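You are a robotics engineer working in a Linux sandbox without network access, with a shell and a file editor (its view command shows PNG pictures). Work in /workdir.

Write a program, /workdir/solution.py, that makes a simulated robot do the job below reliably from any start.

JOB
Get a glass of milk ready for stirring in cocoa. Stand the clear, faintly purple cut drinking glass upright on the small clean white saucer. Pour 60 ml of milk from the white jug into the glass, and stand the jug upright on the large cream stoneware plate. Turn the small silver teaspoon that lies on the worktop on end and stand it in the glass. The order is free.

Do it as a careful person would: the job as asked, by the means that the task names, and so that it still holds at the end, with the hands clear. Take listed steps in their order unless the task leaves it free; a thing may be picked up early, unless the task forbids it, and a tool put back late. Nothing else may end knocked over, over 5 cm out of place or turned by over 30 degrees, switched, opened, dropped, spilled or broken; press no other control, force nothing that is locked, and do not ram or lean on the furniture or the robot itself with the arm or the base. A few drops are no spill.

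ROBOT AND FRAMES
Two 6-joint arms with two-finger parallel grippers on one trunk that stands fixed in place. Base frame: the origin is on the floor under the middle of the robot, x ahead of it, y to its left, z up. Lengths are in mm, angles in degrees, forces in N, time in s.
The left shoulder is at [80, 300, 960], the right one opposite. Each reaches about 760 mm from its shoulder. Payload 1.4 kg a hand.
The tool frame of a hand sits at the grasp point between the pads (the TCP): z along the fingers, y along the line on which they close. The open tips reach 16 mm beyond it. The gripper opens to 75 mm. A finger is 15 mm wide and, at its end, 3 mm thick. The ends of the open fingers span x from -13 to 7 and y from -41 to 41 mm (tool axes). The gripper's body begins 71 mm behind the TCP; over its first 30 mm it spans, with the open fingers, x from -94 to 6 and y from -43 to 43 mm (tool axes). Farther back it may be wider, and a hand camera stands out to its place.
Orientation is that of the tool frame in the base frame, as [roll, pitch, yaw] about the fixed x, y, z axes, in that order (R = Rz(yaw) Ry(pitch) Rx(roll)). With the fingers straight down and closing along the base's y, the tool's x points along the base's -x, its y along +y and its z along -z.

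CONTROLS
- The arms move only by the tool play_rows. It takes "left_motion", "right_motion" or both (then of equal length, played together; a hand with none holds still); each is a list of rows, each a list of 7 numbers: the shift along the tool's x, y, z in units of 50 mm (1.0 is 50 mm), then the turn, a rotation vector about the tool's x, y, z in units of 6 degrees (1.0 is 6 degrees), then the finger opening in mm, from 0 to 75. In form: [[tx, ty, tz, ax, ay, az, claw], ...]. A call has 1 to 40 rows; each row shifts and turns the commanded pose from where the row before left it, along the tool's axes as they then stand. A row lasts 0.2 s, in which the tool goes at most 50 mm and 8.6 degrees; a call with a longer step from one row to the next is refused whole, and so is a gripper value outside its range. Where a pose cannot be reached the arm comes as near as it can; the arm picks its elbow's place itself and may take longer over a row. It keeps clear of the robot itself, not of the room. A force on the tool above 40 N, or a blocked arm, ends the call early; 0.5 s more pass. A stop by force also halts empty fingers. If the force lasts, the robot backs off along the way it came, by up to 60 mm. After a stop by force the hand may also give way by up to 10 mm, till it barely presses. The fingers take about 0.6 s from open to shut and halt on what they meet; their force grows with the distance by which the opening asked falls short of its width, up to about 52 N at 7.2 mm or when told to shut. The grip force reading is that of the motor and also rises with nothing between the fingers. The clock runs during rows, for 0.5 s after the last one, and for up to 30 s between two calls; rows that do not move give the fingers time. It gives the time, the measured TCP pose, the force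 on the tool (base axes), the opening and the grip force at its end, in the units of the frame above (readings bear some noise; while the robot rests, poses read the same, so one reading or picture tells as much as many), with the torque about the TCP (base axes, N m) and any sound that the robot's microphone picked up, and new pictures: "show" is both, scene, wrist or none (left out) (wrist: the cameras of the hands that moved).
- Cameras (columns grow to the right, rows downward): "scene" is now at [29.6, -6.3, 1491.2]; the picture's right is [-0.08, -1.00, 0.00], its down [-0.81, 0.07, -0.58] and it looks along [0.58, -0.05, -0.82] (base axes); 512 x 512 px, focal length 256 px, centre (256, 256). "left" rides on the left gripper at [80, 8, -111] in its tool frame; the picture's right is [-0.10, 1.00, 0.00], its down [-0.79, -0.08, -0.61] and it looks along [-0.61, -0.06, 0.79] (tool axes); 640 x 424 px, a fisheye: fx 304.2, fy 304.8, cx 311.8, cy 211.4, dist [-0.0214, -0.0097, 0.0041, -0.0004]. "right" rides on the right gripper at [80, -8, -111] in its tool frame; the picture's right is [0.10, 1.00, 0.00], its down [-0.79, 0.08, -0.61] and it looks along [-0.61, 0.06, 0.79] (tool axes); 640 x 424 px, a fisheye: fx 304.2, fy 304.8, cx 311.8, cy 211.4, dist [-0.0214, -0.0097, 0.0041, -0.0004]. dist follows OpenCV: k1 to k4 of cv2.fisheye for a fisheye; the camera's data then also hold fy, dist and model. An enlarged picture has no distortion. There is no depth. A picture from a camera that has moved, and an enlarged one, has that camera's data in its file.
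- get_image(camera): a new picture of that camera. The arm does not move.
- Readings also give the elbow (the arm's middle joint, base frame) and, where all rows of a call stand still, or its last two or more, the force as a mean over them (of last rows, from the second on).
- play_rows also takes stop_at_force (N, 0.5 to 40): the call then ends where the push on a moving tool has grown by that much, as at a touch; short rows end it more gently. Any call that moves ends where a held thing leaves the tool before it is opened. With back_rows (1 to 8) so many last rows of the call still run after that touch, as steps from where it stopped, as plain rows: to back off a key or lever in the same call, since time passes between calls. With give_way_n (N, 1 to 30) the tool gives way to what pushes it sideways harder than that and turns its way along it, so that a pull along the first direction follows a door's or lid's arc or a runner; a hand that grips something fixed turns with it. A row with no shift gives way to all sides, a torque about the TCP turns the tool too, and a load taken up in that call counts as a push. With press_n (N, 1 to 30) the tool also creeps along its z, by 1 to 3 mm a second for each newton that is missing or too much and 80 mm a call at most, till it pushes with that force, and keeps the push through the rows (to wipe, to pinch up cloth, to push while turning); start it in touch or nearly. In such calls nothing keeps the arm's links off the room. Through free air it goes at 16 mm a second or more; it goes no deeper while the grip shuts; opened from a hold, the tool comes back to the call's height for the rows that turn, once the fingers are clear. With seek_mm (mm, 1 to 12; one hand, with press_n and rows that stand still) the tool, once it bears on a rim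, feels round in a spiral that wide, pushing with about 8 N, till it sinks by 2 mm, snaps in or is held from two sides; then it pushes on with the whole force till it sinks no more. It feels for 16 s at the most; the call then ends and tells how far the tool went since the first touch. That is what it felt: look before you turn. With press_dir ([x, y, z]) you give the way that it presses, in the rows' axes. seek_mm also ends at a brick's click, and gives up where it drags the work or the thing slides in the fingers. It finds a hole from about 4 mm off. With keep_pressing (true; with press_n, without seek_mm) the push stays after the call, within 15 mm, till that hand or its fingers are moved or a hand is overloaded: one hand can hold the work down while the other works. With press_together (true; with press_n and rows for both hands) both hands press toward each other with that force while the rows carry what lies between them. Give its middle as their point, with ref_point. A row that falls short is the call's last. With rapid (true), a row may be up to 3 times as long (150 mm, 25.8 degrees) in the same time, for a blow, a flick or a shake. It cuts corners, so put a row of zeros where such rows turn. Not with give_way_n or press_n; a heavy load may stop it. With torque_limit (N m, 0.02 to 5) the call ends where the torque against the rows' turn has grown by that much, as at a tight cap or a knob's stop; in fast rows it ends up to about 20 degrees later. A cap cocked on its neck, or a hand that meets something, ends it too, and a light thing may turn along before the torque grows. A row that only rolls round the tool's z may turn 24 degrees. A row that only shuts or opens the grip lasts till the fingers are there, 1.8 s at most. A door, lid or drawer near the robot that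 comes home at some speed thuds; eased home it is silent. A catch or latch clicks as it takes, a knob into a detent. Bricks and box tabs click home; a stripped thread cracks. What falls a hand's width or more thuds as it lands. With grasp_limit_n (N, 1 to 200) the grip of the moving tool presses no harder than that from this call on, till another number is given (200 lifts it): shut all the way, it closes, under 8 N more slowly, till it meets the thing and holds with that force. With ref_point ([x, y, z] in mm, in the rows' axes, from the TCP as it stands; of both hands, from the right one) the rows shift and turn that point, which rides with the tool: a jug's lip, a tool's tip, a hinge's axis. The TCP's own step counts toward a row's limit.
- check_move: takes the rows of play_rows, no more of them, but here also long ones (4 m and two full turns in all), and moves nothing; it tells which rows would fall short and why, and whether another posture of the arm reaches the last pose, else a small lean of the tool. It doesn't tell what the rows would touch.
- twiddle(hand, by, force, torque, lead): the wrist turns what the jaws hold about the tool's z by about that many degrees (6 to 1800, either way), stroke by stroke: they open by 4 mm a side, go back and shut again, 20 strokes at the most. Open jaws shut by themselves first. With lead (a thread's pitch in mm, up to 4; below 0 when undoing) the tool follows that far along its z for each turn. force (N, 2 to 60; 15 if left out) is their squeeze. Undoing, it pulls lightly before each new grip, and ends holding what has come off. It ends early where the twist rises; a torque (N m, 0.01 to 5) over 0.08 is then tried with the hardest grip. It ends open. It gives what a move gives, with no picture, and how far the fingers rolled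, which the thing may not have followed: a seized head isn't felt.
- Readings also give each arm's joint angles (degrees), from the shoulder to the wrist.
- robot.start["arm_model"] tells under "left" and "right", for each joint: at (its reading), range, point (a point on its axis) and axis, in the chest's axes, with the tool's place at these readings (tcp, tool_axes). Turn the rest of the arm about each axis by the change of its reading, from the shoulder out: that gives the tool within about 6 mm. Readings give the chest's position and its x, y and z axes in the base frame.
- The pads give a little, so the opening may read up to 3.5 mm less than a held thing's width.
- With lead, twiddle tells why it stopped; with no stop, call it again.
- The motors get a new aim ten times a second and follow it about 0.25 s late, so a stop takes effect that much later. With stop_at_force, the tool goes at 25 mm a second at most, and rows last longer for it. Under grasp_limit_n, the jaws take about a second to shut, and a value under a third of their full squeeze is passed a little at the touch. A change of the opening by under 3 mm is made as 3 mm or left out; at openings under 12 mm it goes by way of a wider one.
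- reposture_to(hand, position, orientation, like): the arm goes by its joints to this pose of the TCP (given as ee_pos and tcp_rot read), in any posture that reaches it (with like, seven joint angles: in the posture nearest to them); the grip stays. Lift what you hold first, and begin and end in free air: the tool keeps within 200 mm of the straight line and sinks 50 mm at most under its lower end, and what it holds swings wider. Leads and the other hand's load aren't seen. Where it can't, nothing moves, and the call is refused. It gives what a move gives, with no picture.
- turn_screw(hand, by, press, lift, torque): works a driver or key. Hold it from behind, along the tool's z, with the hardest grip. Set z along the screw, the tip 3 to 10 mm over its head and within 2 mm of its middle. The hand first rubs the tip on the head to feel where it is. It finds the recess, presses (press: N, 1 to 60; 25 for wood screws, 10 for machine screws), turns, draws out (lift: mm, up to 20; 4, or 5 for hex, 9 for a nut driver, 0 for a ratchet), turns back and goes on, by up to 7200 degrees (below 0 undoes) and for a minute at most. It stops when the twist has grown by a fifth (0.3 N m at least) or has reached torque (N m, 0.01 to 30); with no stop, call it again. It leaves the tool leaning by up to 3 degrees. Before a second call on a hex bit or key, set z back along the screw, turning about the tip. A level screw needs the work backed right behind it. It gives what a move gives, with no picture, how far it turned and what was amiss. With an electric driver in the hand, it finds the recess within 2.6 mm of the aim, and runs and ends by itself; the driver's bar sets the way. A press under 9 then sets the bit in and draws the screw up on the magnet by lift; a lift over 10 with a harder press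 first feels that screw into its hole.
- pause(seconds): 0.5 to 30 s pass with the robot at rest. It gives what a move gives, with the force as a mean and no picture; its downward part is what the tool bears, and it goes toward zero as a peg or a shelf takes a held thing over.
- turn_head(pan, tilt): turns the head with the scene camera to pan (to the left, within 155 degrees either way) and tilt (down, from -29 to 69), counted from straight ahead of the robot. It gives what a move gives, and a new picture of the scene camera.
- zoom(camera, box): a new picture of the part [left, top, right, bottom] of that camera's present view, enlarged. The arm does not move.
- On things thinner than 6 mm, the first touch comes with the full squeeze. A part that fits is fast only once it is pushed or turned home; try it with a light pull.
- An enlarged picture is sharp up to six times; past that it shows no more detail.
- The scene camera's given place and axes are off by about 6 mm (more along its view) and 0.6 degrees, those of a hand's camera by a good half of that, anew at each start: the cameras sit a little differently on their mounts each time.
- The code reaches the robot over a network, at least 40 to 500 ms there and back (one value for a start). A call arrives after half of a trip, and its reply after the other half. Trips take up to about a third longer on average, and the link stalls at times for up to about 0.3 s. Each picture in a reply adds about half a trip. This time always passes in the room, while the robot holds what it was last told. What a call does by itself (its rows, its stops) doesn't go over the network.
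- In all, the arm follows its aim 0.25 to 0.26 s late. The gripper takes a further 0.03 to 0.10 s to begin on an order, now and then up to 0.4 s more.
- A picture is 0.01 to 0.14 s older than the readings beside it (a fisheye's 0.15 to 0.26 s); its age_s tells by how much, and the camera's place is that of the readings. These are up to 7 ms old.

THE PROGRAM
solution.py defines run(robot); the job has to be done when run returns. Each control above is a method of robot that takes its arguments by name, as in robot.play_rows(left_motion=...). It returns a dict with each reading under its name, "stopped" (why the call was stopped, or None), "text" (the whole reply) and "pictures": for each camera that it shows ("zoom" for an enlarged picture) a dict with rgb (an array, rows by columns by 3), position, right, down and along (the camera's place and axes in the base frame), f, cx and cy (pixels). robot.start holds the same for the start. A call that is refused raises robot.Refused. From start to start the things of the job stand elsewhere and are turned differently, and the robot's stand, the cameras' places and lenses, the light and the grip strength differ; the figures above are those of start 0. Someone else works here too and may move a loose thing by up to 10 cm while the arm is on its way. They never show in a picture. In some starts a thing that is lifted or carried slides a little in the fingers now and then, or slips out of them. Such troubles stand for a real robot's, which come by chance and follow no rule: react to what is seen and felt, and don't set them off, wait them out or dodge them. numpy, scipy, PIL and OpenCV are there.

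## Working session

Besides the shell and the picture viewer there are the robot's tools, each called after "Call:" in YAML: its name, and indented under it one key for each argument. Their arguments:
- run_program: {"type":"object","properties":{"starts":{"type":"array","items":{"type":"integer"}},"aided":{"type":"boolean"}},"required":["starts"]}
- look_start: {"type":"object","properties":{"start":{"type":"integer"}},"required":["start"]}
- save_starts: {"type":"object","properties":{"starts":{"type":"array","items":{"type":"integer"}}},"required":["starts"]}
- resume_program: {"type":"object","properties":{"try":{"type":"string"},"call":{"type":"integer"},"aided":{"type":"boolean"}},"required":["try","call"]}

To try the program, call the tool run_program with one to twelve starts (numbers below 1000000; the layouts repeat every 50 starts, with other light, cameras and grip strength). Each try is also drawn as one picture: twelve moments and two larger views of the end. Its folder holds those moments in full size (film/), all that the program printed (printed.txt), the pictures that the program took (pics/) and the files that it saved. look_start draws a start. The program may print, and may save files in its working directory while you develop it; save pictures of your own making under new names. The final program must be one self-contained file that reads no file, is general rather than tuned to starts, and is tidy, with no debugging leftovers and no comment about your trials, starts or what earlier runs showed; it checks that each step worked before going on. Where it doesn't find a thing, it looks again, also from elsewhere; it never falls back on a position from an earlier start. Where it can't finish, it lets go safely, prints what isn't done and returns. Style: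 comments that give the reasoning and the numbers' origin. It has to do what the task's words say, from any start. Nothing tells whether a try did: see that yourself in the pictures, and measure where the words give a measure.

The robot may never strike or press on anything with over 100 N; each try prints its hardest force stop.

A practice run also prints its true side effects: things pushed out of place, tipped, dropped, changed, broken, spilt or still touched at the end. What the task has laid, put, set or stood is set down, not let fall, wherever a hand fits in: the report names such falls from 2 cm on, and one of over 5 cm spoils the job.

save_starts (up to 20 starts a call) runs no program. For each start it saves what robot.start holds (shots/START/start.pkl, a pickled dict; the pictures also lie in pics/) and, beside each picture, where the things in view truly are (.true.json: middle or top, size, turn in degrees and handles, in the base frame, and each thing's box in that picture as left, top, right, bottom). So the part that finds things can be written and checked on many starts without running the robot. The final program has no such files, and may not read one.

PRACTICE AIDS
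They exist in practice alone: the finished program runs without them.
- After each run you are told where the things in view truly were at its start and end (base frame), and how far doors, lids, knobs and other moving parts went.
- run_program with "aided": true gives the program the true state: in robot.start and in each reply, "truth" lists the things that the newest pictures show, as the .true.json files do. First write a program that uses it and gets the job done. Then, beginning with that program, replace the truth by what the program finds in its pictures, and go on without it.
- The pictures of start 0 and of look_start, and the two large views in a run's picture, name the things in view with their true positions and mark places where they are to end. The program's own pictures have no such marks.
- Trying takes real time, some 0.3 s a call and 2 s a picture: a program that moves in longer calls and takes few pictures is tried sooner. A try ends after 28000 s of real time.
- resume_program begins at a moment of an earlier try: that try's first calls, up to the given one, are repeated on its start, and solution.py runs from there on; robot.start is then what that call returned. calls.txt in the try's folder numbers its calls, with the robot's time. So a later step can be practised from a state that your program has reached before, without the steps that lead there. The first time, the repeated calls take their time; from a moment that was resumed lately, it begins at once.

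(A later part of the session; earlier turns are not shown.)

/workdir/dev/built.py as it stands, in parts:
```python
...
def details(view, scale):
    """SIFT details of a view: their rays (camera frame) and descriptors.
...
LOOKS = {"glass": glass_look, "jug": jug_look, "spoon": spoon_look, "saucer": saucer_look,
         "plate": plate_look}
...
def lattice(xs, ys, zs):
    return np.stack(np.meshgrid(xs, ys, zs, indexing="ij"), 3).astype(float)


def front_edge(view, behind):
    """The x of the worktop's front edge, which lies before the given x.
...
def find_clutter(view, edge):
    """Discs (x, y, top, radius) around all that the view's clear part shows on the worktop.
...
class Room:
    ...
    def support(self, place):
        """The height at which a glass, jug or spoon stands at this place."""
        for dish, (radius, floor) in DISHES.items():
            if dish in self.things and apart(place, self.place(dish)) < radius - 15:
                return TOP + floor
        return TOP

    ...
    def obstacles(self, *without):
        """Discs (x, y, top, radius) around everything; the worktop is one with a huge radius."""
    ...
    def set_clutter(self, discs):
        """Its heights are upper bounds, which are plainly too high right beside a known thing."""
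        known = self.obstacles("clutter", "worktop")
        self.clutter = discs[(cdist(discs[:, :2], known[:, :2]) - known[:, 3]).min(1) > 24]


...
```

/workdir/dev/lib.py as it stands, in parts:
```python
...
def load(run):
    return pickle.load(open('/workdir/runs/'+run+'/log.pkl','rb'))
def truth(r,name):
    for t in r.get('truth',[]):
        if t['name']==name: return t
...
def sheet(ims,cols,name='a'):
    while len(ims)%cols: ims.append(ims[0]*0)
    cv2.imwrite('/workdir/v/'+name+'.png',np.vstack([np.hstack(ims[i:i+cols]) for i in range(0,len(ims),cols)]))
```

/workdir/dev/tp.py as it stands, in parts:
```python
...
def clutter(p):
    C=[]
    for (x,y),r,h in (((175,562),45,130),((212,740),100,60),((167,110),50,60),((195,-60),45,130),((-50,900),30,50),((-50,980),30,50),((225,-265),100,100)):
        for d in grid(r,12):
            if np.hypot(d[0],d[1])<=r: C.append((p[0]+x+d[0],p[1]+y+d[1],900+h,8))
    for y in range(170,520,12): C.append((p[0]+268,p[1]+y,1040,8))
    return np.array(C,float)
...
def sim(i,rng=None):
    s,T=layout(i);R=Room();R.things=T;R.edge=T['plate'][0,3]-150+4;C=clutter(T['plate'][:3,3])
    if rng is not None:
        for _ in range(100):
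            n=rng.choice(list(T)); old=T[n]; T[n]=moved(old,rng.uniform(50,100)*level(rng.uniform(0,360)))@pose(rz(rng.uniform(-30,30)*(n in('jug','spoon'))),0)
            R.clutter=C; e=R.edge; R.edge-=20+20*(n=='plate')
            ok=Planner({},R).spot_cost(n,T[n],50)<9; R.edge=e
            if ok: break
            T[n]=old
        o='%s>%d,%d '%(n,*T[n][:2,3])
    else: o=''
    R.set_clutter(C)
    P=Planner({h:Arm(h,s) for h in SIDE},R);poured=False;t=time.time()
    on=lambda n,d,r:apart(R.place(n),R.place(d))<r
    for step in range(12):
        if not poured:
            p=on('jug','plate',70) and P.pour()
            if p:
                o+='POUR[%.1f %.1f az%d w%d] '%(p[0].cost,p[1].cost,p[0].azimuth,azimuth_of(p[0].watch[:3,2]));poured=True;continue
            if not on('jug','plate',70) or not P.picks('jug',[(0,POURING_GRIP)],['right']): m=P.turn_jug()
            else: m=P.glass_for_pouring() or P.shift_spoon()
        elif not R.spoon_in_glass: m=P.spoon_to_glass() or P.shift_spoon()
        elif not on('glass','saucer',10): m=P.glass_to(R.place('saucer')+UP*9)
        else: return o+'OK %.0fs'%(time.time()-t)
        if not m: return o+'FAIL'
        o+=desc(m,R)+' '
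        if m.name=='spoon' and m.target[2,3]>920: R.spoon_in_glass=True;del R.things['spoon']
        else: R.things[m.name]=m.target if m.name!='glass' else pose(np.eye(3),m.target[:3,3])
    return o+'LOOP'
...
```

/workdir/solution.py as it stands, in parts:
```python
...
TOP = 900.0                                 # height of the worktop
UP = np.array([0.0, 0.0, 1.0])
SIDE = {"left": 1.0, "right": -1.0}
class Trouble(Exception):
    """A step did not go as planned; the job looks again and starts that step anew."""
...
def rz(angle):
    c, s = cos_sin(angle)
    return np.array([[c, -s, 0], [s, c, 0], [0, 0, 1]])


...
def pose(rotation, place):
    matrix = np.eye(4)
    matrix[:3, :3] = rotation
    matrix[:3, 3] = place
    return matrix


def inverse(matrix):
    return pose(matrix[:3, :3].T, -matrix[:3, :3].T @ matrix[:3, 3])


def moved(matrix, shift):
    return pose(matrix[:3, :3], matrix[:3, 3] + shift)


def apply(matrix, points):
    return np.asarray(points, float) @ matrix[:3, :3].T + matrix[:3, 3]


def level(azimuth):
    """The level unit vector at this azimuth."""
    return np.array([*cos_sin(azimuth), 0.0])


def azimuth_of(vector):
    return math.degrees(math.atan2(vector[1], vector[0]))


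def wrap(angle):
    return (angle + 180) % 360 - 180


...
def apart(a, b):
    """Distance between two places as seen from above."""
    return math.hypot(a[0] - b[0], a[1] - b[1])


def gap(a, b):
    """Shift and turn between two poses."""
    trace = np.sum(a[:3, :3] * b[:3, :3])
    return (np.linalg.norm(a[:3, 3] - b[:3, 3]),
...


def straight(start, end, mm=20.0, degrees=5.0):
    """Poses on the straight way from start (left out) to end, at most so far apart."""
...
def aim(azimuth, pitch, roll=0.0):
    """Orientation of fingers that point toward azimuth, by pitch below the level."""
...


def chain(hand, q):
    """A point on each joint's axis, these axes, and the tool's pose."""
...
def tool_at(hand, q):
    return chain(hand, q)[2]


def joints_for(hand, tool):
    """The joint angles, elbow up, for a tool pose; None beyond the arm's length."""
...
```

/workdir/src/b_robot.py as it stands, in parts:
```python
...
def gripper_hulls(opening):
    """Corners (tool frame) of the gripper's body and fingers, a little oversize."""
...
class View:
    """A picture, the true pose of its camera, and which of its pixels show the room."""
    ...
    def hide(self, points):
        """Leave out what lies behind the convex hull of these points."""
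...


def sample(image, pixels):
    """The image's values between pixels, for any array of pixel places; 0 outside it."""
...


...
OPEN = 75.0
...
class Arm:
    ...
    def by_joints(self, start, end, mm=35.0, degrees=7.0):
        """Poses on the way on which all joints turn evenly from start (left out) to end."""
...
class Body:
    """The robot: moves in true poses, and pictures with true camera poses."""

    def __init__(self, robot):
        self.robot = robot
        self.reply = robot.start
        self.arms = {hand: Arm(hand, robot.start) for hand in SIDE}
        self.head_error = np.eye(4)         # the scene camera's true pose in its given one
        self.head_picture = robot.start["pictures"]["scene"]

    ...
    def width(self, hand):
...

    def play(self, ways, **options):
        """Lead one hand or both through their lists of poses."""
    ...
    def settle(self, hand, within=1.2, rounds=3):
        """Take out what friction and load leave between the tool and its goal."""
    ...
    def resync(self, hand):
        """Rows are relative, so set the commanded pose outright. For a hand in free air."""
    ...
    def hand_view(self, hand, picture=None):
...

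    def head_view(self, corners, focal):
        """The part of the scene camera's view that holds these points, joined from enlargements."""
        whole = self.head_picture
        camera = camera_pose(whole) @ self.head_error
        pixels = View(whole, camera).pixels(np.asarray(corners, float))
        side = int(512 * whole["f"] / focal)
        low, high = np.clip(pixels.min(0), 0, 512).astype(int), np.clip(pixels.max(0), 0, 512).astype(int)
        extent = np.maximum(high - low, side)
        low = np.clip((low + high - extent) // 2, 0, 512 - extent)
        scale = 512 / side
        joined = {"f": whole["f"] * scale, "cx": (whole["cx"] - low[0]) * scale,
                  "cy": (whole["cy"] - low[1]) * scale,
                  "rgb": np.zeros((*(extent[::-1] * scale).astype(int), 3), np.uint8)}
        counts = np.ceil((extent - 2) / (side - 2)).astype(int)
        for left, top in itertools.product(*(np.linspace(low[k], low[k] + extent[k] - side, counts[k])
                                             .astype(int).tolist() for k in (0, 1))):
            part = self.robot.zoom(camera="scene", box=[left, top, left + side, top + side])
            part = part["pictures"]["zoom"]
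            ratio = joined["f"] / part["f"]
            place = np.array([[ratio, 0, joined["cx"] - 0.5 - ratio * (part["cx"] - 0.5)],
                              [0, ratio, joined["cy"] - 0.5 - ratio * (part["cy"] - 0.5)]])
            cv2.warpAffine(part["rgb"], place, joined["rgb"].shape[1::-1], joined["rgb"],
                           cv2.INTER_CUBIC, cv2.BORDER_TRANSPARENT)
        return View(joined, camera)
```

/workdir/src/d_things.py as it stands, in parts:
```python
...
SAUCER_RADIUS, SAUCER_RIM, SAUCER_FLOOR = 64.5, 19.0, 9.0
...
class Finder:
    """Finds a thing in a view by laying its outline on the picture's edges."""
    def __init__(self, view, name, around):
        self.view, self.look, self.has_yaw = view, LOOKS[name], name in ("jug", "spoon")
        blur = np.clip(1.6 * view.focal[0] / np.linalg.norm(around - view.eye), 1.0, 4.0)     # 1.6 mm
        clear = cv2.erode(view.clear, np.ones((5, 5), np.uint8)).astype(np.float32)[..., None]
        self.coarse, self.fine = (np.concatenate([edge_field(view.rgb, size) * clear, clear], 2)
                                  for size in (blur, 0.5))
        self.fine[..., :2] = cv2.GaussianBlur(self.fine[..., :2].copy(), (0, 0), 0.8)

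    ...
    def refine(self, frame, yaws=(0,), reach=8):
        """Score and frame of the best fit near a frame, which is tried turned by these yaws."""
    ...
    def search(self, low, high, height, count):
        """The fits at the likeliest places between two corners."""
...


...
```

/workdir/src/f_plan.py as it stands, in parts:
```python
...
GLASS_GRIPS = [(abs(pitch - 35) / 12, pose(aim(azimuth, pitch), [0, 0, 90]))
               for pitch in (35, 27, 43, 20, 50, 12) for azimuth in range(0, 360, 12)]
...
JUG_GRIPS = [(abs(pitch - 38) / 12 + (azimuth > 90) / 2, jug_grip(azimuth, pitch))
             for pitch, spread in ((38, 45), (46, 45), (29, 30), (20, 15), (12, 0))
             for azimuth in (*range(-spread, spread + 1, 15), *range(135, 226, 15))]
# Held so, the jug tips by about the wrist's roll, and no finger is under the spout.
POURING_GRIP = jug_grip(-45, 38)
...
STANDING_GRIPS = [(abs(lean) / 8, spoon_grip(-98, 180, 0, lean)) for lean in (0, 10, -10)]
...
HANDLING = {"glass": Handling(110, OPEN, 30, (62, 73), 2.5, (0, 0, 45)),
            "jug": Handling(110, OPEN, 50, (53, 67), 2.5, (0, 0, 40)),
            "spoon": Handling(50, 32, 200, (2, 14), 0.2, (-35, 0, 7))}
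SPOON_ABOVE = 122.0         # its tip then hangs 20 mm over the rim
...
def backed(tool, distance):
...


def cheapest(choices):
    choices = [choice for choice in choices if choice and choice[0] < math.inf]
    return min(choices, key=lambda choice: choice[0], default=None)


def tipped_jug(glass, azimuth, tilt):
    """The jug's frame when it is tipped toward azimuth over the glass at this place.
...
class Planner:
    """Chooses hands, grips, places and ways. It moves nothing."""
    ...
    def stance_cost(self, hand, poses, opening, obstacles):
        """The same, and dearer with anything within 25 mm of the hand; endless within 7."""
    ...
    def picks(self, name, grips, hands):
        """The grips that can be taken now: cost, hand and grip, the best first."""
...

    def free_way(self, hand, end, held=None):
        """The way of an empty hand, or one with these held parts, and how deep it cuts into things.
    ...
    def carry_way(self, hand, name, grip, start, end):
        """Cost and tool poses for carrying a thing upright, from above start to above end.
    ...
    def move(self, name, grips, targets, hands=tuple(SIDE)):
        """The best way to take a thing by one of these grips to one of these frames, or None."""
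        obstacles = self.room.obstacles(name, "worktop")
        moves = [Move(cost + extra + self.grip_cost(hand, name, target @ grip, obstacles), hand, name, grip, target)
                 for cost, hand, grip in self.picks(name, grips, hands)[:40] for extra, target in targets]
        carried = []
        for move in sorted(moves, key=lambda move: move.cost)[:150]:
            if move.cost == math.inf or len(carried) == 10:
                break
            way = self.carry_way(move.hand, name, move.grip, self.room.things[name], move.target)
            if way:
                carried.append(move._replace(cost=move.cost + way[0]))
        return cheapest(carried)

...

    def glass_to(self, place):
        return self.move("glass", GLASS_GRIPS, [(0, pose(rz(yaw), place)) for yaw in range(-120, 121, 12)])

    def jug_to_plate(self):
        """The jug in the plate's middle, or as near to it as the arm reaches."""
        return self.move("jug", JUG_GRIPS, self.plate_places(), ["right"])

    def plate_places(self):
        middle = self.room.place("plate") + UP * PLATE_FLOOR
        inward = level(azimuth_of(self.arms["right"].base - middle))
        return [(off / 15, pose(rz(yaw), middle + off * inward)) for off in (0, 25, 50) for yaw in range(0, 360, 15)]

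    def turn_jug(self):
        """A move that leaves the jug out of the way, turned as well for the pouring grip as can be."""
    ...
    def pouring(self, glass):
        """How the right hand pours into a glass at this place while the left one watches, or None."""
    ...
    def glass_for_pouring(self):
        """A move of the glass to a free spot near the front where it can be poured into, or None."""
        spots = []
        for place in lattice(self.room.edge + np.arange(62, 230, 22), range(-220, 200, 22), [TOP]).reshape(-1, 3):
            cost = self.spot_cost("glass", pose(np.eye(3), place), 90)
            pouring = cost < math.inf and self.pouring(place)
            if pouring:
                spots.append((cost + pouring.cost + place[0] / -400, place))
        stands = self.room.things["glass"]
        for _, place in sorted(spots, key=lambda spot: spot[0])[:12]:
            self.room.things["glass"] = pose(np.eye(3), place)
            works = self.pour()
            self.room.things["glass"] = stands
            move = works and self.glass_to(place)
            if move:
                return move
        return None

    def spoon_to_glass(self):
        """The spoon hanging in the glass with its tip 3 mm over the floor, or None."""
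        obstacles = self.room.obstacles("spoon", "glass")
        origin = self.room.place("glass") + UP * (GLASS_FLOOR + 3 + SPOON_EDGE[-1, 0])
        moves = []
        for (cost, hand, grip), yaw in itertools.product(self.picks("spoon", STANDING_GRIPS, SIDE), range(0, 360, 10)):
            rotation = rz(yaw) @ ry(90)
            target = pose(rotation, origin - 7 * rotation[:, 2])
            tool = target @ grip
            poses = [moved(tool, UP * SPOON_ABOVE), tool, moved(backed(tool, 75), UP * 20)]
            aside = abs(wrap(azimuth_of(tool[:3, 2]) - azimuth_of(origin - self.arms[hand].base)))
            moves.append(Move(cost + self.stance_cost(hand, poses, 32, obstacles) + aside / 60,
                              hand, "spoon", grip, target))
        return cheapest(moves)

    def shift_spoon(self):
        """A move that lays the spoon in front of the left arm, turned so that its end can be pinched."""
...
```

View /workdir/runs/013_start23/film/09_66s.png

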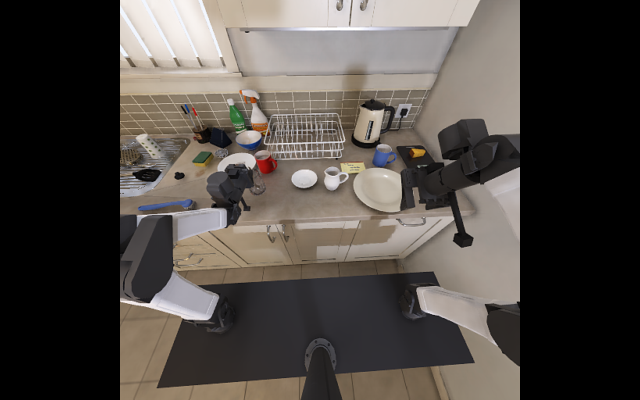

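View /workdir/runs/013_start23/pics/049_scene.png

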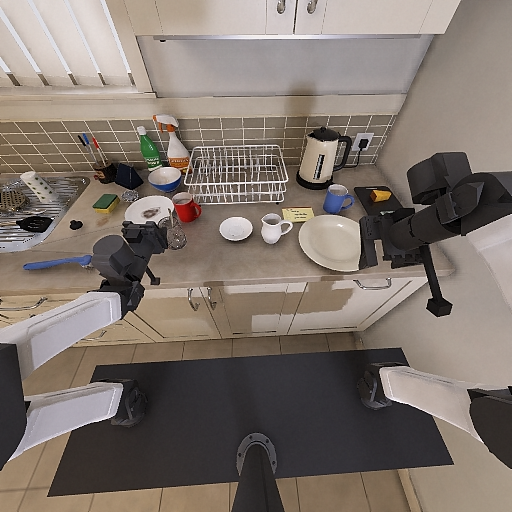

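```bash
cd /workdir; python - <<'E'
s=open('src/f_plan.py').read()
s=s.replace("self.picks(name, grips, hands)[:40] for extra","self.picks(name, grips, hands) for extra")
s=s.replace("""((38, 45), (46, 45), (29, 30), (20, 15), (12, 0))
             for azimuth in (*range(-spread, spread + 1, 15), *range(135, 226, 15))]""","""((38, 44), (46, 44), (29, 33), (20, 22), (12, 22))
             for azimuth in (*range(-spread, spread + 1, 11), *range(128, 233, 13))]""")
open('src/f_plan.py','w').write(s)
E
cd dev; python -c "import lib"; export OMP_NUM_THREADS=1; (python tp.py 0 120 > /tmp/a.txt 2>&1 &) ; sleep 1; python tp.py 120 240 >/tmp/b.txt 2>&1; sleep 8; grep -E "^(2|8) " /tmp/a.txt; cat /tmp/a.txt /tmp/b.txt | grep -v "OK" ; cat /tmp/a.txt /tmp/b.txt | awk '{print $NF}' | sort | uniq -c
```

```text
2 jR[12.0 -10/12>29/12 @580,-327] gL[4.2 -3/35>16/35 @546,-110] POUR[0.1 2.9 az101 w-45] sL[1.4 -2/79>0/0 @550,-115] gL[2.9 -19/35>-36/35 @568,77] OK 1s
8 jR[14.1 47/38>-43/38 @630,-330] jR[5.1 -4/29>-49/29 @630,-330] gL[3.8 -5/35>16/35 @546,-110] POUR[0.1 2.8 az101 w-45] sL[6.7 16/70>-31/70 @567,151] sL[1.5 16/79>0/0 @552,-113] gL[5.0 40/12>0/12 @725,4] OK 1s
48 saucer>778,-58 jR[14.1 47/38>-43/38 @630,-330] jR[5.1 -4/29>-49/29 @630,-330] gL[3.5 -5/35>16/35 @546,-110] POUR[0.1 2.8 az101 w-45] sL[6.7 16/70>-31/70 @567,151] sL[1.5 16/79>0/0 @552,-113] FAIL
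88 saucer>784,61 jR[14.1 47/38>-43/38 @630,-330] jR[5.1 -4/29>-49/29 @630,-330] gL[3.6 -5/35>16/35 @546,-110] POUR[0.1 2.8 az101 w-45] sL[6.7 16/70>-31/70 @567,151] sL[1.5 16/79>0/0 @552,-113] FAIL
    158 1s
     78 2s
      2 3s
      2 FAIL
```

```bash
cd /workdir; python - <<'E'
s=open('src/b_robot.py').read()
s=s.replace("""                           cv2.INTER_CUBIC, cv2.BORDER_TRANSPARENT)
        return View(joined, camera)
""","""                           cv2.INTER_CUBIC, cv2.BORDER_TRANSPARENT)
        view = View(joined, camera)
        view.clear[~view.rgb.any(2)] = 0
        for hand in SIDE:
            self.hide_arm(view, hand)
        return view

    def hide_arm(self, view, hand):
        arm = self.arms[hand]
        joints, _, tool = chain(arm.base, arm.joints(self.reply))
        box = np.array(list(itertools.product((-1, 1), repeat=3)))
        for a, b in zip(joints[1:5], [*joints[2:5], apply(tool, [-44, 0, -120])]):
            view.hide(np.concatenate([a + 36 * box, b + 36 * box]))
        view.hide(apply(tool, np.concatenate([[80, 0, -111] + 20 * box, [0, 0, -135] + 12 * box])))
        for hull in gripper_hulls(self.width(hand)):
            view.hide(apply(tool, hull))
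""")
open('src/b_robot.py','w').write(s)
s=open('src/d_things.py').read()
s=s.replace("""        blur = np.clip(1.6 * view.focal[0] / np.linalg.norm(around - view.eye), 1.0, 4.0)     # 1.6 mm
""","""        scale = np.clip(view.focal[0] / np.linalg.norm(around - view.eye), 0.7, 2.5)      # pixels a mm
""").replace("for size in (blur, 0.5))","for size in (1.6 * scale, 0.5))").replace("(0, 0), 0.8)","(0, 0), max(0.8, 0.8 * scale))")
open('src/d_things.py','w').write(s)
E
cat > src/g_milk.py <<'E'


# ------------------------------------------------------------------------------------------------
# Measuring the milk
# ------------------------------------------------------------------------------------------------

MILK = 60.0                                 # ml
WALL_HEIGHTS = np.arange(-4, 45, 0.1)


def unrolled_wall(view, glass):
    """The picture of the glass's near wall by height (rows) and angle (columns)."""
    toward = azimuth_of(view.eye - glass)
    ways = np.array([level(toward + angle) for angle in np.arange(-50, 50.1, 0.5)])
    points = glass + 35 * ways + UP * WALL_HEIGHTS[:, None, None]
    return sample(view.rgb.astype(np.float32), view.pixels(points))
E
cat > src/h_job.py <<'E'


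# ------------------------------------------------------------------------------------------------
# The job
# ------------------------------------------------------------------------------------------------

# Parked, the hands are out of the scene camera's view of the worktop.
PARK = {"left": pose(aim(45, 55), [330, 560, 1120]), "right": pose(aim(-30, 55), [330, -470, 1120])}

# Poses of the left hand (x, y, z, azimuth, pitch, roll), mirrored for the right one. They lie above
# all that stands on the front of a worktop. Those for the calibration turn every wrist joint widely.
CALIBRATION_POSES = [(360, 360, 1110, -20, 50, 0), (470, 370, 1110, -50, 45, 20), (560, 310, 1100, 5, 35, 0),
                     (540, 190, 1105, -35, 40, -65), (450, 140, 1100, -40, 45, 0), (400, 150, 1100, 10, 60, 0),
                     (400, 220, 1100, 15, 55, 75), (380, 280, 1100, -25, 58, -75), (470, 260, 1080, -5, 62, 0),
                     (480, 300, 1130, 15, 35, -40)]
LOOKOUTS = [(330, 330, 1100, 0, 68, 0), (340, 170, 1100, -30, 68, 0), (480, 240, 1100, -20, 55, 0)]

# The least score of a true fit; the likeliest wrong places score well under these.
SURE = {"glass": 0.36, "jug": 0.4, "spoon": 0.25, "saucer": 0.5, "plate": 0.5}


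def mirrored(hand, x, y, z, azimuth, pitch, roll):
    return pose(aim(azimuth * SIDE[hand], pitch, roll * SIDE[hand]), [x, y * SIDE[hand], z])


def box_around(place, reach, height):
    return lattice((-reach, reach), (-reach, reach), (0, height)).reshape(-1, 3) + place


class Job:
    """Looks, takes the next step that the worktop's state calls for, parks the hands, and looks again."""

    def __init__(self, robot):
        self.robot = robot
        self.body = Body(robot)
        self.arms = self.body.arms
        self.room = Room()
        self.plan = Planner(self.arms, self.room)
        self.held = None                    # the move that brings the held thing back to where it stood
        self.near = {}                      # for a hand among the things: how far it has to back out
        self.milk = 0.0                     # ml, as last measured

    # Getting ready ------------------------------------------------------------------------------

    def unfold(self):
        """The hands may hang before the worktop's edge: they rise there, and only then go out."""
        self.body.play({hand: straight(arm.goal, moved(arm.goal, UP * max(0, 1000 - arm.goal[2, 3])), 30)
                        for hand, arm in self.arms.items()})
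        self.body.play({hand: arm.by_joints(arm.goal, tool_at(
            arm.base, [joints_for(arm.base, arm.goal)[0], -10, 85, 75, 0, 0])) for hand, arm in self.arms.items()})
        for hand in SIDE:
            self.body.resync(hand)
        self.body.head_picture = self.robot.turn_head(pan=0, tilt=48)["pictures"]["scene"]

    def both_to(self, poses, **options):
        """Both hands, high over the worktop, to these poses; they rest there for a sharp picture."""
        self.body.play({hand: arm.by_joints(arm.goal, poses[hand]) + [poses[hand]] * 3
                        for hand, arm in self.arms.items()}, **options)

    def calibrate(self):
        self.both_to(PARK)
        head_view = self.whole_view(1000, 1120)
        shots = []
        for numbers in CALIBRATION_POSES:
            self.both_to({hand: mirrored(hand, *numbers) for hand in SIDE}, show="wrist")
            reply = self.body.reply
            shots += [(hand, reply, details(self.body.hand_view(hand, reply["pictures"][hand]), 450))
                      for hand in SIDE]
        self.both_to(PARK)
        calibrate(self.body, head_view, shots)

    # Looking ------------------------------------------------------------------------------------

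    def whole_view(self, x, z):
        """The scene camera's view of the worktop as far as x and z, at about a pixel a millimetre."""
        return self.body.head_view([(NEAR[0], y, TOP) for y in (-600, 560)] + [(x, y, z) for y in (-600, 560)], 720)

    def find(self, name, finder, low=NEAR, high=FAR):
        """Search a view for a thing between two corners; note and return its frame, or None."""
        fits = finder.search(low, high, TOP, 14 if name == "spoon" else 5)
        if name in self.room.things:
            fits.append(finder.refine(self.room.things[name], range(0, 360, 6)))
        score, frame = max(fits, key=lambda fit: fit[0])
        NOTE('find', name, score, frame)
        if score < SURE[name]:
            return None
        self.room.things[name] = frame
        return frame

    def set_on_support(self, name, finder):
        """One picture does not tell near from high: slide a thing along its ray to what it stands on."""
        frame = self.room.things[name]
        ray = finder.view.eye - frame[:3, 3]
        rise = self.room.support(frame[:3, 3]) - frame[2, 3]
        if abs(rise) > 1:
            self.room.things[name] = finder.refine(moved(frame, ray * rise / ray[2]))[1]

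    def survey(self):
        """Find all things and the clutter. Each thing that is found is left out for the next ones."""
        room, view = self.room, self.whole_view(900, 1020)
        middle = np.array([550, 0, TOP])
        finders, missing = {}, []
        for name in ("glass", "jug", "plate", "saucer"):
            finders[name] = Finder(view, name, middle)
            if self.find(name, finders[name]) is None:
                missing.append(name)
                room.things.pop(name, None)
            else:
                room.hide(view, name)
        for name in {"glass", "jug"} - set(missing):
            self.set_on_support(name, finders[name])
        if "plate" in room.things:
            room.edge = front_edge(view, min(room.place(name)[0] - room.bulk(name)[0, 4] / 2 for name in room.things))
        if not room.spoon_in_glass:
            if self.find("spoon", Finder(view, "spoon", middle), [room.edge - 20, -400], [room.edge + 330, FAR[1]]) is None:
                missing.append("spoon")
                room.things.pop("spoon", None)
            else:
                room.hide(view, "spoon")
        room.set_clutter(find_clutter(view, room.edge))
        for name in missing:
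            self.look_around(name)

    def look_around(self, name):
        """Search for a thing with the hands' cameras."""
        for numbers in LOOKOUTS:
            self.both_to({hand: mirrored(hand, *numbers) for hand in SIDE}, show="wrist")
            for hand in SIDE:
                view = self.body.hand_view(hand, self.body.reply["pictures"][hand])
                for other in set(self.room.things) - set(DISHES):
                    self.room.hide(view, other)
                middle = view.eye + 230 * level(numbers[3] * SIDE[hand])
                finder = Finder(view, name, np.r_[middle[:2], TOP])
                if self.find(name, finder, middle[:2] - (150, 220), middle[:2] + 220) is not None:
                    if name not in DISHES:
                        self.set_on_support(name, finder)
                    self.both_to(PARK)
                    return
        raise Trouble(f"the {name} is not to be seen")

    def confirm(self, name, view):
        """Whether a thing still stands where it was seen; its place is then taken from this view."""
        frame = self.room.things[name]
        for other in self.room.things:
            nearer = np.linalg.norm(self.room.place(other) - view.eye) < np.linalg.norm(frame[:3, 3] - view.eye)
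            if other in ("glass", "jug") and other != name and (nearer or name in DISHES):
                self.room.hide(view, other)
        score, found = Finder(view, name, frame[:3, 3]).refine(frame, range(-6, 7, 3))
        NOTE('confirm', name, score, found, view=view, was=frame)
        if score < SURE[name]:
            return False
        self.room.things[name] = found
        return True

    def look_closely(self, hand, name):
        if not self.confirm(name, self.body.hand_view(hand)):
            raise Trouble(f"the {name} is not where it was seen")

    def stayed(self, name):
        """Whether the scene camera sees a thing at its known place; if not, it finds the new one."""
        place = self.room.place(name)
        view = self.body.head_view(box_around(place, self.room.bulk(name)[0, 4] + 15, 60), 720)
        if self.confirm(name, view):
            return True
        view = self.whole_view(900, 1020)
        self.room.hide(view, self.held.name)
        if self.find(name, Finder(view, name, place)) is None:
            raise Trouble(f"the {name} is not where it was seen")
        return False

    # Handling -----------------------------------------------------------------------------------

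    def go(self, hand, end, mm=20.0, rest=0):
        """Straight to a pose, mm a row."""
        self.body.play({hand: straight(self.arms[hand].goal, end, mm) + [end] * rest})

    def travel(self, hand, end, held=None):
        depth, way = self.plan.free_way(hand, end, held)
        if depth > 10 and end is not PARK[hand]:
            raise Trouble(f"the {hand} hand has no free way")
        self.body.play({hand: way + [end]})

    def set_fingers(self, hand, opening, **options):
        self.arms[hand].opening = opening
        self.body.play({hand: [self.arms[hand].goal] * 2}, **options)

    def holds(self, move):
        low, high = HANDLING[move.name].widths
        return self.arms[move.hand].opening == 0 and low < self.body.width(move.hand) < high

    def check_hold(self, move):
        if not self.holds(move):
            raise Trouble(f"the {move.name} is not in the fingers")

    def take(self, move):
        """Look at the thing from close by, once more just before the fingers reach it, and grip it."""
        hand, name, arm, handling = move.hand, move.name, self.arms[move.hand], HANDLING[move.name]
        arm.opening = handling.opening
        if name == "spoon":
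            self.travel(hand, self.plan.over_spoon(hand))
            self.look_closely(hand, name)
            self.travel(hand, backed(self.room.things[name] @ move.grip, handling.approach))
            last = 12
        else:
            self.travel(hand, backed(self.room.things[name] @ move.grip, handling.approach))
            self.look_closely(hand, name)
            self.go(hand, backed(self.room.things[name] @ move.grip, 65), rest=1)
            self.near[hand] = handling.approach - 65
            self.look_closely(hand, name)
            last = 50
        tool = self.room.things[name] @ move.grip
        self.near[hand] = handling.approach
        self.go(hand, backed(tool, last), 12)
        self.body.settle(hand)
        self.go(hand, moved(tool, -3 * UP) if name == "spoon" else tool, 5 if name == "spoon" else 10)
        NOTE('at grip', name, hand, self.body.tool(hand), tool)
        self.set_fingers(hand, 0, grasp_limit_n=handling.squeeze)
        self.check_hold(move)
        self.held = move._replace(target=self.room.things[name])
        arm.load, arm.load_at = handling.weight, apply(inverse(move.grip), handling.balance)

    def carry(self, move):
        """Bring the held thing to just above its target."""
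        hand, name = move.hand, move.name
        planned = self.plan.carry_way(hand, name, move.grip, self.room.things[name], move.target)
        if not planned:
            raise Trouble(f"there is no way to carry the {name}")
        way = planned[1]
        self.go(hand, way[0], 6, rest=1)
        self.check_hold(move)
        self.body.play({hand: way[1:] + way[-1:]})
        self.room.things[name] = way[-1] @ inverse(move.grip)
        self.body.settle(hand, 2)
        self.check_hold(move)

    def set_down(self, move):
        """Lower the held thing, leave its weight to what it stands on, let go and back out."""
        hand, arm, tool = move.hand, self.arms[move.hand], move.target @ move.grip
        self.go(hand, moved(tool, UP), 5)
        arm.load = 0.0
        self.go(hand, moved(tool, -2 * UP), rest=1)
        NOTE('at set', move.name, hand, self.body.tool(hand), tool)
        self.room.things[move.name] = move.target
        self.let_go(hand, HANDLING[move.name].opening)

    def let_go(self, hand, opening):
        self.held, self.arms[hand].load = None, 0.0
        self.set_fingers(hand, opening)
        self.go(hand, backed(self.arms[hand].goal, self.near.pop(hand, 0)), 12)

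    def deliver(self, move, dish, targets):
        """Carry the held thing over a dish and set it down once the dish is seen to be there."""
        for _ in range(3):
            self.carry(move)
            seen = self.room.place(dish)
            if self.stayed(dish):
                self.set_down(move._replace(target=moved(move.target, (self.room.place(dish) - seen) * [1, 1, 0])))
                return
            move = self.onward(targets())
        raise Trouble(f"the {dish} does not stay in its place")

    def onward(self, targets):
        """A new move for the held thing."""
        move = self.plan.move(self.held.name, [(0, self.held.grip)], targets, [self.held.hand])
        if not move:
            raise Trouble(f"there is no place for the {self.held.name}")
        return move

    def park(self):
        for hand, arm in self.arms.items():
            if gap(arm.goal, PARK[hand])[0] > 20:
                self.travel(hand, PARK[hand])
                self.body.resync(hand)

    def recover(self):
        """After a trouble: put back what is still held, and get the hands clear."""
        move = self.held
        if move and self.holds(move):
            arm = self.arms[move.hand]
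            if move.name == "spoon":
                self.go(move.hand, moved(arm.goal, 20 * UP))
                self.travel(move.hand, moved(move.target @ move.grip, 45 * UP), self.plan.spoon_parts(move.grip))
            else:
                self.room.things[move.name] = arm.goal @ inverse(move.grip)
                self.carry(move)
            self.set_down(move)
        for hand in list(self.near):
            self.let_go(hand, OPEN if self.arms[hand].opening > 40 or move and move.name != "spoon" else 32)
        self.park()

    # The steps ----------------------------------------------------------------------------------

    def shift(self, move):
        self.take(move)
        self.carry(move)
        self.set_down(move)

    def put_on(self, move, dish, targets):
        self.take(move)
        self.deliver(move, dish, targets)

    def stand_spoon(self, move):
        hand, arm = move.hand, self.arms[move.hand]
        self.take(move)
        self.go(hand, backed(arm.goal, 50), 8)
        for _ in range(3):
            self.check_hold(move)
            self.travel(hand, moved(move.target @ move.grip, UP * SPOON_ABOVE), self.plan.spoon_parts(move.grip))
            self.body.settle(hand)
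            if self.stayed("glass"):
                break
            move = self.plan.spoon_to_glass([(0, hand, move.grip)])
            if not move:
                raise Trouble("the glass is out of reach")
        self.check_hold(move)
        self.go(hand, moved(move.target @ move.grip, UP * 15), 12)
        self.body.settle(hand, 2, 1)
        self.go(hand, move.target @ move.grip, 5)
        self.held, arm.load = None, 0.0
        self.room.spoon_in_glass = True
        del self.room.things["spoon"], self.near[hand]
        self.set_fingers(hand, 32)
        self.go(hand, moved(backed(arm.goal, 75), UP * 20), 12)

    def pour(self, pouring, move):
        self.arms["left"].opening = OPEN
        self.travel("left", pouring.watch)
        self.body.settle("left")
        self.look_closely("left", "glass")
        self.take(move)
        self.carry(move)
        self.look_closely("left", "glass")
        self.tip(pouring.azimuth)
        self.deliver(self.onward(self.plan.plate_places()), "plate", self.plan.plate_places)

    def tip(self, azimuth):
        glass, arm = self.room.place("glass"), self.arms["right"]
        whole = self.body.hand_view("left")
        pixels = whole.pixels(box_around(glass, 34, 45))
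        half = np.ptp(pixels, axis=0).max() / 2
        box = [*(pixels.mean(0) - half), *(pixels.mean(0) + half)]
        tilt = 0
        def look():
            picture = self.robot.zoom(camera="left", box=[round(v) for v in box])["pictures"]["zoom"]
            NOTE('wall', tilt, unrolled_wall(self.body.hand_view("left", picture), glass))
        def to(new, step):
            self.body.play({"right": [tipped_jug(glass, azimuth, t) @ POURING_GRIP
                                      for t in np.linspace(tilt, new, int(abs(new - tilt) / step) + 2)[1:]]})
        look()
        to(35, 3); tilt = 35
        self.body.settle("right", 2)
        for new in range(40, 81, 4):
            to(new, 1.5); tilt = new
            self.robot.pause(seconds=2)
            look()
        to(0, 4); tilt = 0
        look()
        self.milk = 60

    def stands_on(self, name, dish, within):
        return apart(self.room.place(name), self.room.place(dish)) < within

    def undone(self):
        """What is left of the job, as far as it was seen."""
        seen = set(self.room.things)
        parts = {"the glass is not on the saucer": {"glass", "saucer"} <= seen and self.stands_on("glass", "saucer", 14),
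                 f"the glass holds {self.milk:.0f} ml of milk": self.milk > MILK - 5,
                 "the jug is not on the plate": {"jug", "plate"} <= seen and self.stands_on("jug", "plate", 70),
                 "the spoon is not in the glass": self.room.spoon_in_glass}
        return [part for part, done in parts.items() if not done]

    def step(self):
        """Do the next thing. The saucer may be too far back for pouring, so the glass goes there last."""
        plan, room = self.plan, self.room
        on_plate = self.stands_on("jug", "plate", 70)
        if self.milk <= MILK - 5:
            if pour := on_plate and plan.pour():
                return self.pour(*pour)
            if not on_plate or not plan.picks("jug", [(0, POURING_GRIP)], ["right"]):
                if move := plan.turn_jug():
                    return self.put_on(move, "plate", plan.plate_places)
            elif move := plan.glass_for_pouring() or plan.shift_spoon():
                return self.shift(move)
        elif not on_plate:
            if move := plan.move("jug", JUG_GRIPS, plan.plate_places(), ["right"]):
                return self.put_on(move, "plate", plan.plate_places)
        else:
            if not room.spoon_in_glass:
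                if move := plan.spoon_to_glass(plan.picks("spoon", STANDING_GRIPS, SIDE)):
                    return self.stand_spoon(move)
                if move := plan.shift_spoon():
                    return self.shift(move)
            if not self.stands_on("glass", "saucer", 14):
                if move := plan.move("glass", GLASS_GRIPS, plan.saucer_places()):
                    return self.put_on(move, "saucer", plan.saucer_places)
        raise Trouble("no next step is within reach")


def run(robot):
    job = Job(robot)
    job.unfold()
    job.calibrate()
    troubles = 0
    for _ in range(20):
        try:
            job.survey()
            if not job.undone():
                return
            job.step()
            job.park()
        except Trouble as trouble:
            print("Trouble:", trouble)
            troubles += 1
            job.recover()
            if troubles > 3:
                break
    print("Not done:", "; ".join(job.undone()))
E
python - <<'E'
s=open('/workdir/src/f_plan.py').read()
s=s.replace('''    def glass_to(self, place):
        return self.move("glass", GLASS_GRIPS, [(0, pose(rz(yaw), place)) for yaw in range(-120, 121, 12)])

    def jug_to_plate(self):
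        """The jug in the plate's middle, or as near to it as the arm reaches."""
        return self.move("jug", JUG_GRIPS, self.plate_places(), ["right"])

    def plate_places(self):
''','''    def saucer_places(self):
        return any_yaw(self.room.place("saucer") + UP * SAUCER_FLOOR)

    def plate_places(self):
        """The plate's middle, and places on its flat that lie nearer to the arm."""
''')
s=s.replace('''        return [(off / 15, pose(rz(yaw), middle + off * inward)) for off in (0, 25, 50) for yaw in range(0, 360, 15)]
''','''        return [target for off in (0, 25, 50) for target in any_yaw(middle + off * inward, off / 15)]
''')
s=s.replace('''move = works and self.glass_to(place)''','''move = works and self.move("glass", GLASS_GRIPS, any_yaw(place))''')
s=s.replace('''def cheapest(choices):''','''def any_yaw(place, cost=0.0):
    return [(cost, pose(rz(yaw), place)) for yaw in range(0, 360, 12)]


def cheapest(choices):''')
s=s.replace('''    def spoon_to_glass(self):
        """The spoon hanging in the glass with its tip 3 mm over the floor, or None."""''','''    def over_spoon(self, hand):
        """A pose whose camera sees the whole spoon, from as steeply above as the arm allows."""
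        middle = apply(self.room.things["spoon"], [-49, 0, 0])
        radial = azimuth_of(middle - self.arms[hand].base)
        poses = [pose(aim(radial, pitch), middle - back * level(radial) + UP * height)
                 for pitch, back, height in ((68, 20, 110), (55, 50, 115), (40, 90, 110), (68, 20, 170))]
        best = cheapest((self.stance_cost(hand, [tool], 32, self.room.obstacles()) + rank / 2, tool)
                        for rank, tool in enumerate(poses))
        return best[1] if best else poses[-1]

    def spoon_parts(self, grip):
        """Balls around the held spoon, in the tool frame."""
        bulk = self.room.bulk("spoon")
        return np.column_stack([apply(inverse(grip), bulk[:, :3] + 7 * UP), bulk[:, 4], bulk[:, 4]])

    def spoon_to_glass(self, picks):
        """A move that hangs the spoon in the glass, with its tip 3 mm over the floor, or None."""''')
s=s.replace('''itertools.product(self.picks("spoon", STANDING_GRIPS, SIDE), range(0, 360, 10))''','''itertools.product(picks, range(0, 360, 10))''')
open('/workdir/src/f_plan.py','w').write(s)
s=open('/workdir/dev/tp.py').read()
s=s.replace("P.spoon_to_glass()","P.spoon_to_glass(P.picks('spoon',STANDING_GRIPS,SIDE))").replace("P.glass_to(R.place('saucer')+UP*9)","P.move('glass',GLASS_GRIPS,P.saucer_places())")
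open('/workdir/dev/tp.py','w').write(s)
E
cat > dev/tail.py <<'E'


# ---- development only
import pickle as _pickle, time as _time
np.set_printoptions(precision=1, suppress=True, linewidth=170)
NAMES = dict(glass='drinking glass', saucer='saucer', jug='milk jug', plate='large stoneware plate', spoon='teaspoon')
class _Log:
    def __init__(s, robot):
        s._r = robot; s.start = robot.start; s.Refused = robot.Refused; s.log = [('start', {}, robot.start)]; s.truth = {}; s.see(robot.start); s.t = 0
    def see(s, r):
        for t in r.get('truth') or []: s.truth[t['name']] = t
        s.t = r.get('t', getattr(s, 't', 0))
    def __getattr__(s, name):
        def call(**k):
            r = getattr(s._r, name)(**k); s.see(r)
            s.log.append((name, k, {a: b for a, b in r.items() if a not in ('pictures', 'arm_model')}))
            if r.get('stopped'): _out('STOP', r['stopped'])
            if 'reach' in r.get('text', ''): _out('TEXT', r['text'][:150])
            return r
        return call
NOTES = []; _F = open('notes.txt', 'w')
def _out(*a): print(len(LOG.log) - 1, 't%.0f' % LOG.t, *a, file=_F, flush=True)
def true_frame(name):
    t = LOG.truth.get(NAMES[name])
    if not t: return None
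    c = np.array(t['centre'][:2] + [t['foot_top_z'][0]], float); y = t['yaw']
    if name == 'jug': c = c - 20 * level(y); y = wrap(y + 180)
    if name == 'spoon': c = c + 49 * level(y)
    return c, y, t['tilt']
def NOTE(kind, *a, **k):
    if kind in ('find', 'confirm'):
        name, score, F = a; t = true_frame(name); e = ''
        if t: e = 'err %s %s' % (F[:3, 3] - t[0], '%.0f' % wrap(azimuth_of(F[:3, 0]) - t[1]) if name in ('jug', 'spoon') else '') + (' TILT %d' % t[2] if t[2] > 3 else '')
        _out(kind, name, '%.2f' % score, F[:3, 3].round(), e, 'moved %s' % (F[:2, 3] - k['was'][:2, 3]) if k else '')
        if k: k = dict(view=dict(k['view'].__dict__), was=k['was'], truth=t)
    elif kind in ('at grip', 'at set'): _out(kind, a[0], a[1], a[2][:3, 3] - a[3][:3, 3], '%.1f' % gap(a[2], a[3])[1], 'w', LOG.log[-1][2].get(a[1] + '_grip_width'))
    elif kind == 'wall': a = (a[0], a[1].astype(np.uint8), *a[2:]); _out(kind, a[0], *a[2:])
    elif kind != 'view': _out(kind, *a)
    NOTES.append((len(LOG.log) - 1, kind, a, k))
def _wrap(name):
    f = getattr(Job, name)
    def g(self, *a, **k):
        m = next((x for x in a if isinstance(x, Move)), None)
        _out('==', name, *([m.name, m.hand, '%.1f' % m.cost, m.target[:3, 3].round()] if m else []))
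        return f(self, *a, **k)
    setattr(Job, name, g)
for _n in ('shift', 'put_on', 'stand_spoon', 'pour', 'recover', 'look_around'): _wrap(_n)
_wv = Job.whole_view
def _whole(self, *a):
    v = _wv(self, *a); NOTE('view', view=dict(v.__dict__, clear=v.clear.copy()), truth={n: true_frame(n) for n in NAMES}); return v
Job.whole_view = _whole
_run = run
def run(robot):
    global LOG
    LOG = _Log(robot); t0 = _time.time()
    try: _run(LOG)
    finally:
        _out('end real %.0f cpu %.0f' % (_time.time() - t0, _time.process_time()))
        _pickle.dump((LOG.log, NOTES), open('log.pkl', 'wb'))
E
cat > dev/mk.sh <<'E'
#!/bin/bash
cd /workdir; cat src/[a-z]_*.py "$@" dev/tail.py > solution.py; python -m pyflakes solution.py 2>/dev/null || python -m py_compile solution.py; wc -l solution.py
E
chmod +x dev/mk.sh; dev/mk.sh; df -h /workdir | tail -1
```

```text
1707 solution.py
/dev/vda        252G  2.7G   79G   4% /
```

Call:
run_program:
  starts: [23]
  aided: true

```text
start 23: the program ran to its end; ended at 130 s after 63 calls; force stops 0; side effects: none; picture: runs/016_start23/film.png
truly, at the start (base frame, mm): drinking glass middle [562.0, 268.0, 955.0], turned 18.0 degrees; saucer middle [615.0, 44.0, 910.0], turned -73.0 degrees; milk jug middle [570.0, -108.0, 950.0], turned -90.0 degrees; large stoneware plate middle [530.0, -330.0, 912.0], turned -90.0 degrees; teaspoon middle [440.0, 331.0, 907.0], turned 50.0 degrees; purple glass top [562.0, 268.0, 908.0], turned 18.0 degrees; dish brush middle [480.0, 650.0, 920.0], turned -90.0 degrees; notepad middle [697.0, -220.0, 904.0], turned -90.0 degrees; left crockery cupboard door middle [427.0, 393.0, 506.0], turned to 0.0 degrees (shut 0.0, open 108.0); mug middle [705.0,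 232.0, 947.0], turned -115.0 degrees; mug middle [725.0, -390.0, 947.0], turned -120.0 degrees; side plate middle [742.0, 410.0, 910.0], turned -90.0 degrees
truly, at the end (base frame, mm): drinking glass middle [562.0, 268.0, 955.0], turned 18.0 degrees; saucer middle [615.0, 44.0, 910.0], turned -73.0 degrees; milk jug middle [570.0, -108.0, 950.0], turned -90.0 degrees; large stoneware plate middle [530.0, -330.0, 912.0], turned -90.0 degrees; teaspoon middle [440.0, 331.0, 907.0], turned 50.0 degrees; purple glass top [562.0, 268.0, 908.0], turned 18.0 degrees; dish brush middle [480.0, 650.0, 920.0], turned -90.0 degrees; sink plug middle [680.0, 695.0, 914.0], turned -90.0 degrees; kitchen scale tare button middle [669.0, -650.0, 919.0], slid to -0.0 (shut 0.0, open 2.0)
truly, parts that move: left crockery cupboard door turns from 0 (shut) to 108 (open) degrees: 0 at the start, 0 to 0 on the way, 0 at the end; kitchen scale tare button slides from 0 (shut) to 2 (open) mm: -0 at the start, -0 to -0 on the way, -0 at the end; kettle switch turns from 0 (shut) to 14 (open) degrees: 0 at the start, 0 to 0 on the way, 0 at the end; kettle lid turns from 0 (shut) to 82 (open) degrees: -0 at the start, -0 to -0 on the way, -0 at the end; wall cupboard light button slides from 0 (shut) to 2 (open) mm: -0 at the start, -0 to -0 on the way, -0 at the end
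Trouble: the jug is not where it was seen
Trouble: the jug is not where it was seen
Trouble: the jug is not where it was seen
Trouble: the jug is not where it was seen
Not done: the glass is not on the saucer; the glass holds 0 ml of milk; the jug is not on the plate; the spoon is not in the glass
```

```bash
cd /workdir; wc -l src/*; head -20 runs/016_start23/notes.txt; tail -1 runs/016_start23/notes.txt; cat >> dev/lib.py <<'E'
def notes(run): return pickle.load(open(glob.glob('/workdir/runs/'+run+'*/log.pkl')[0] if '_start' not in run else '/workdir/runs/'+run+'/log.pkl','rb'))
def asview(d):
    v=View.__new__(View); v.__dict__.update(d); return v
def overlay(v,n,F,col=(0,255,0),im=None):
    im=v.rgb[...,::-1].copy() if im is None else im
    e,pl,bu=LOOKS[n](apply(inverse(F),v.eye),True)
    for p in v.pixels(apply(F,e[:,0])): cv2.circle(im,(int(round(p[0])),int(round(p[1]))),1,col,-1)
    return im
E
cd dev; cat > vc.py <<'E'
# view the confirm pictures of a run: vc.py run [names] [max]
from lib import *
L,N=notes(sys.argv[1]);ims=[]
sel=sys.argv[2].split(',') if len(sys.argv)>2 else None
for i,kind,a,k in N:
    if kind=='confirm' and (not sel or a[0] in sel or str(i) in sel):
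        v=asview(k['view']);im=v.rgb[...,::-1].copy();im[v.clear==0]=im[v.clear==0]*.6+(60,0,0);im=overlay(v,a[0],a[2],im=im)
        im=cv2.resize(im,None,fx=424/im.shape[0],fy=424/im.shape[0]);im=np.pad(im[:,:640],((0,0),(0,max(0,640-im.shape[1])),(0,0)))
        cv2.putText(im,'%d %s %.2f'%(i,a[0],a[1]),(5,20),0,.6,(0,255,255),2);ims.append(im)
sheet(ims[:int(sys.argv[3]) if len(sys.argv)>3 else 9],min(3,len(ims)))
E
python vc.py 016_start23 jug 2
```

```text
  177 src/a_head.py
  250 src/b_robot.py
  159 src/c_calibrate.py
  192 src/d_things.py
  129 src/e_room.py
  308 src/f_plan.py
   16 src/g_milk.py
  417 src/h_job.py
 1648 total
29 t57 find glass 0.61 [560. 268. 900.] err [-2.1  0.3  0. ]  
29 t57 find jug 0.60 [569. -88. 900.] err [-1.  0.  0.] -1 
29 t57 find plate 0.89 [ 528. -327.  900.] err [-1.7  3.   0. ]  
29 t57 find saucer 0.96 [613.  46. 900.] err [-2.   1.6  0. ]  
29 t57 find spoon 0.38 [471. 370. 900.] err [-0.6  1.8  0. ] 0 
29 t57 == put_on jug right 3.9 [ 528. -327.  911.]
31 t75 confirm jug 0.38 [569. -90. 900.] err [-1.  -1.7  0. ] -2 moved [ 0.  -1.7]
31 t75 == recover
39 t79 find glass 0.61 [558. 267. 900.] err [-3.8 -0.7  0. ]  
39 t79 find jug 0.59 [569. -88. 900.] err [-1.  0.  0.] -1 
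39 t79 find plate 0.89 [ 528. -327.  900.] err [-1.7  3.   0. ]  
39 t79 find saucer 0.95 [613.  45. 900.] err [-2.   1.3  0. ]  
39 t79 find spoon 0.37 [471. 370. 900.] err [-0.6  1.8  0. ] 0 
39 t79 == put_on jug right 3.9 [ 528. -327.  911.]
41 t92 confirm jug 0.37 [569. -90. 900.] err [-1.3 -2.3  0. ] -3 moved [-0.3 -2.3]
41 t92 == recover
49 t96 find glass 0.60 [558. 268. 900.] err [-3.5 -0.4  0. ]  
49 t96 find jug 0.59 [569. -88. 900.] err [-0.9  0.   0. ] -1 
49 t96 find plate 0.89 [ 528. -327.  900.] err [-1.7  3.   0. ]  
49 t96 find saucer 0.96 [613.  46. 900.] err [-2.   1.6  0. ]  
63 t130 end real 383 cpu 49
```

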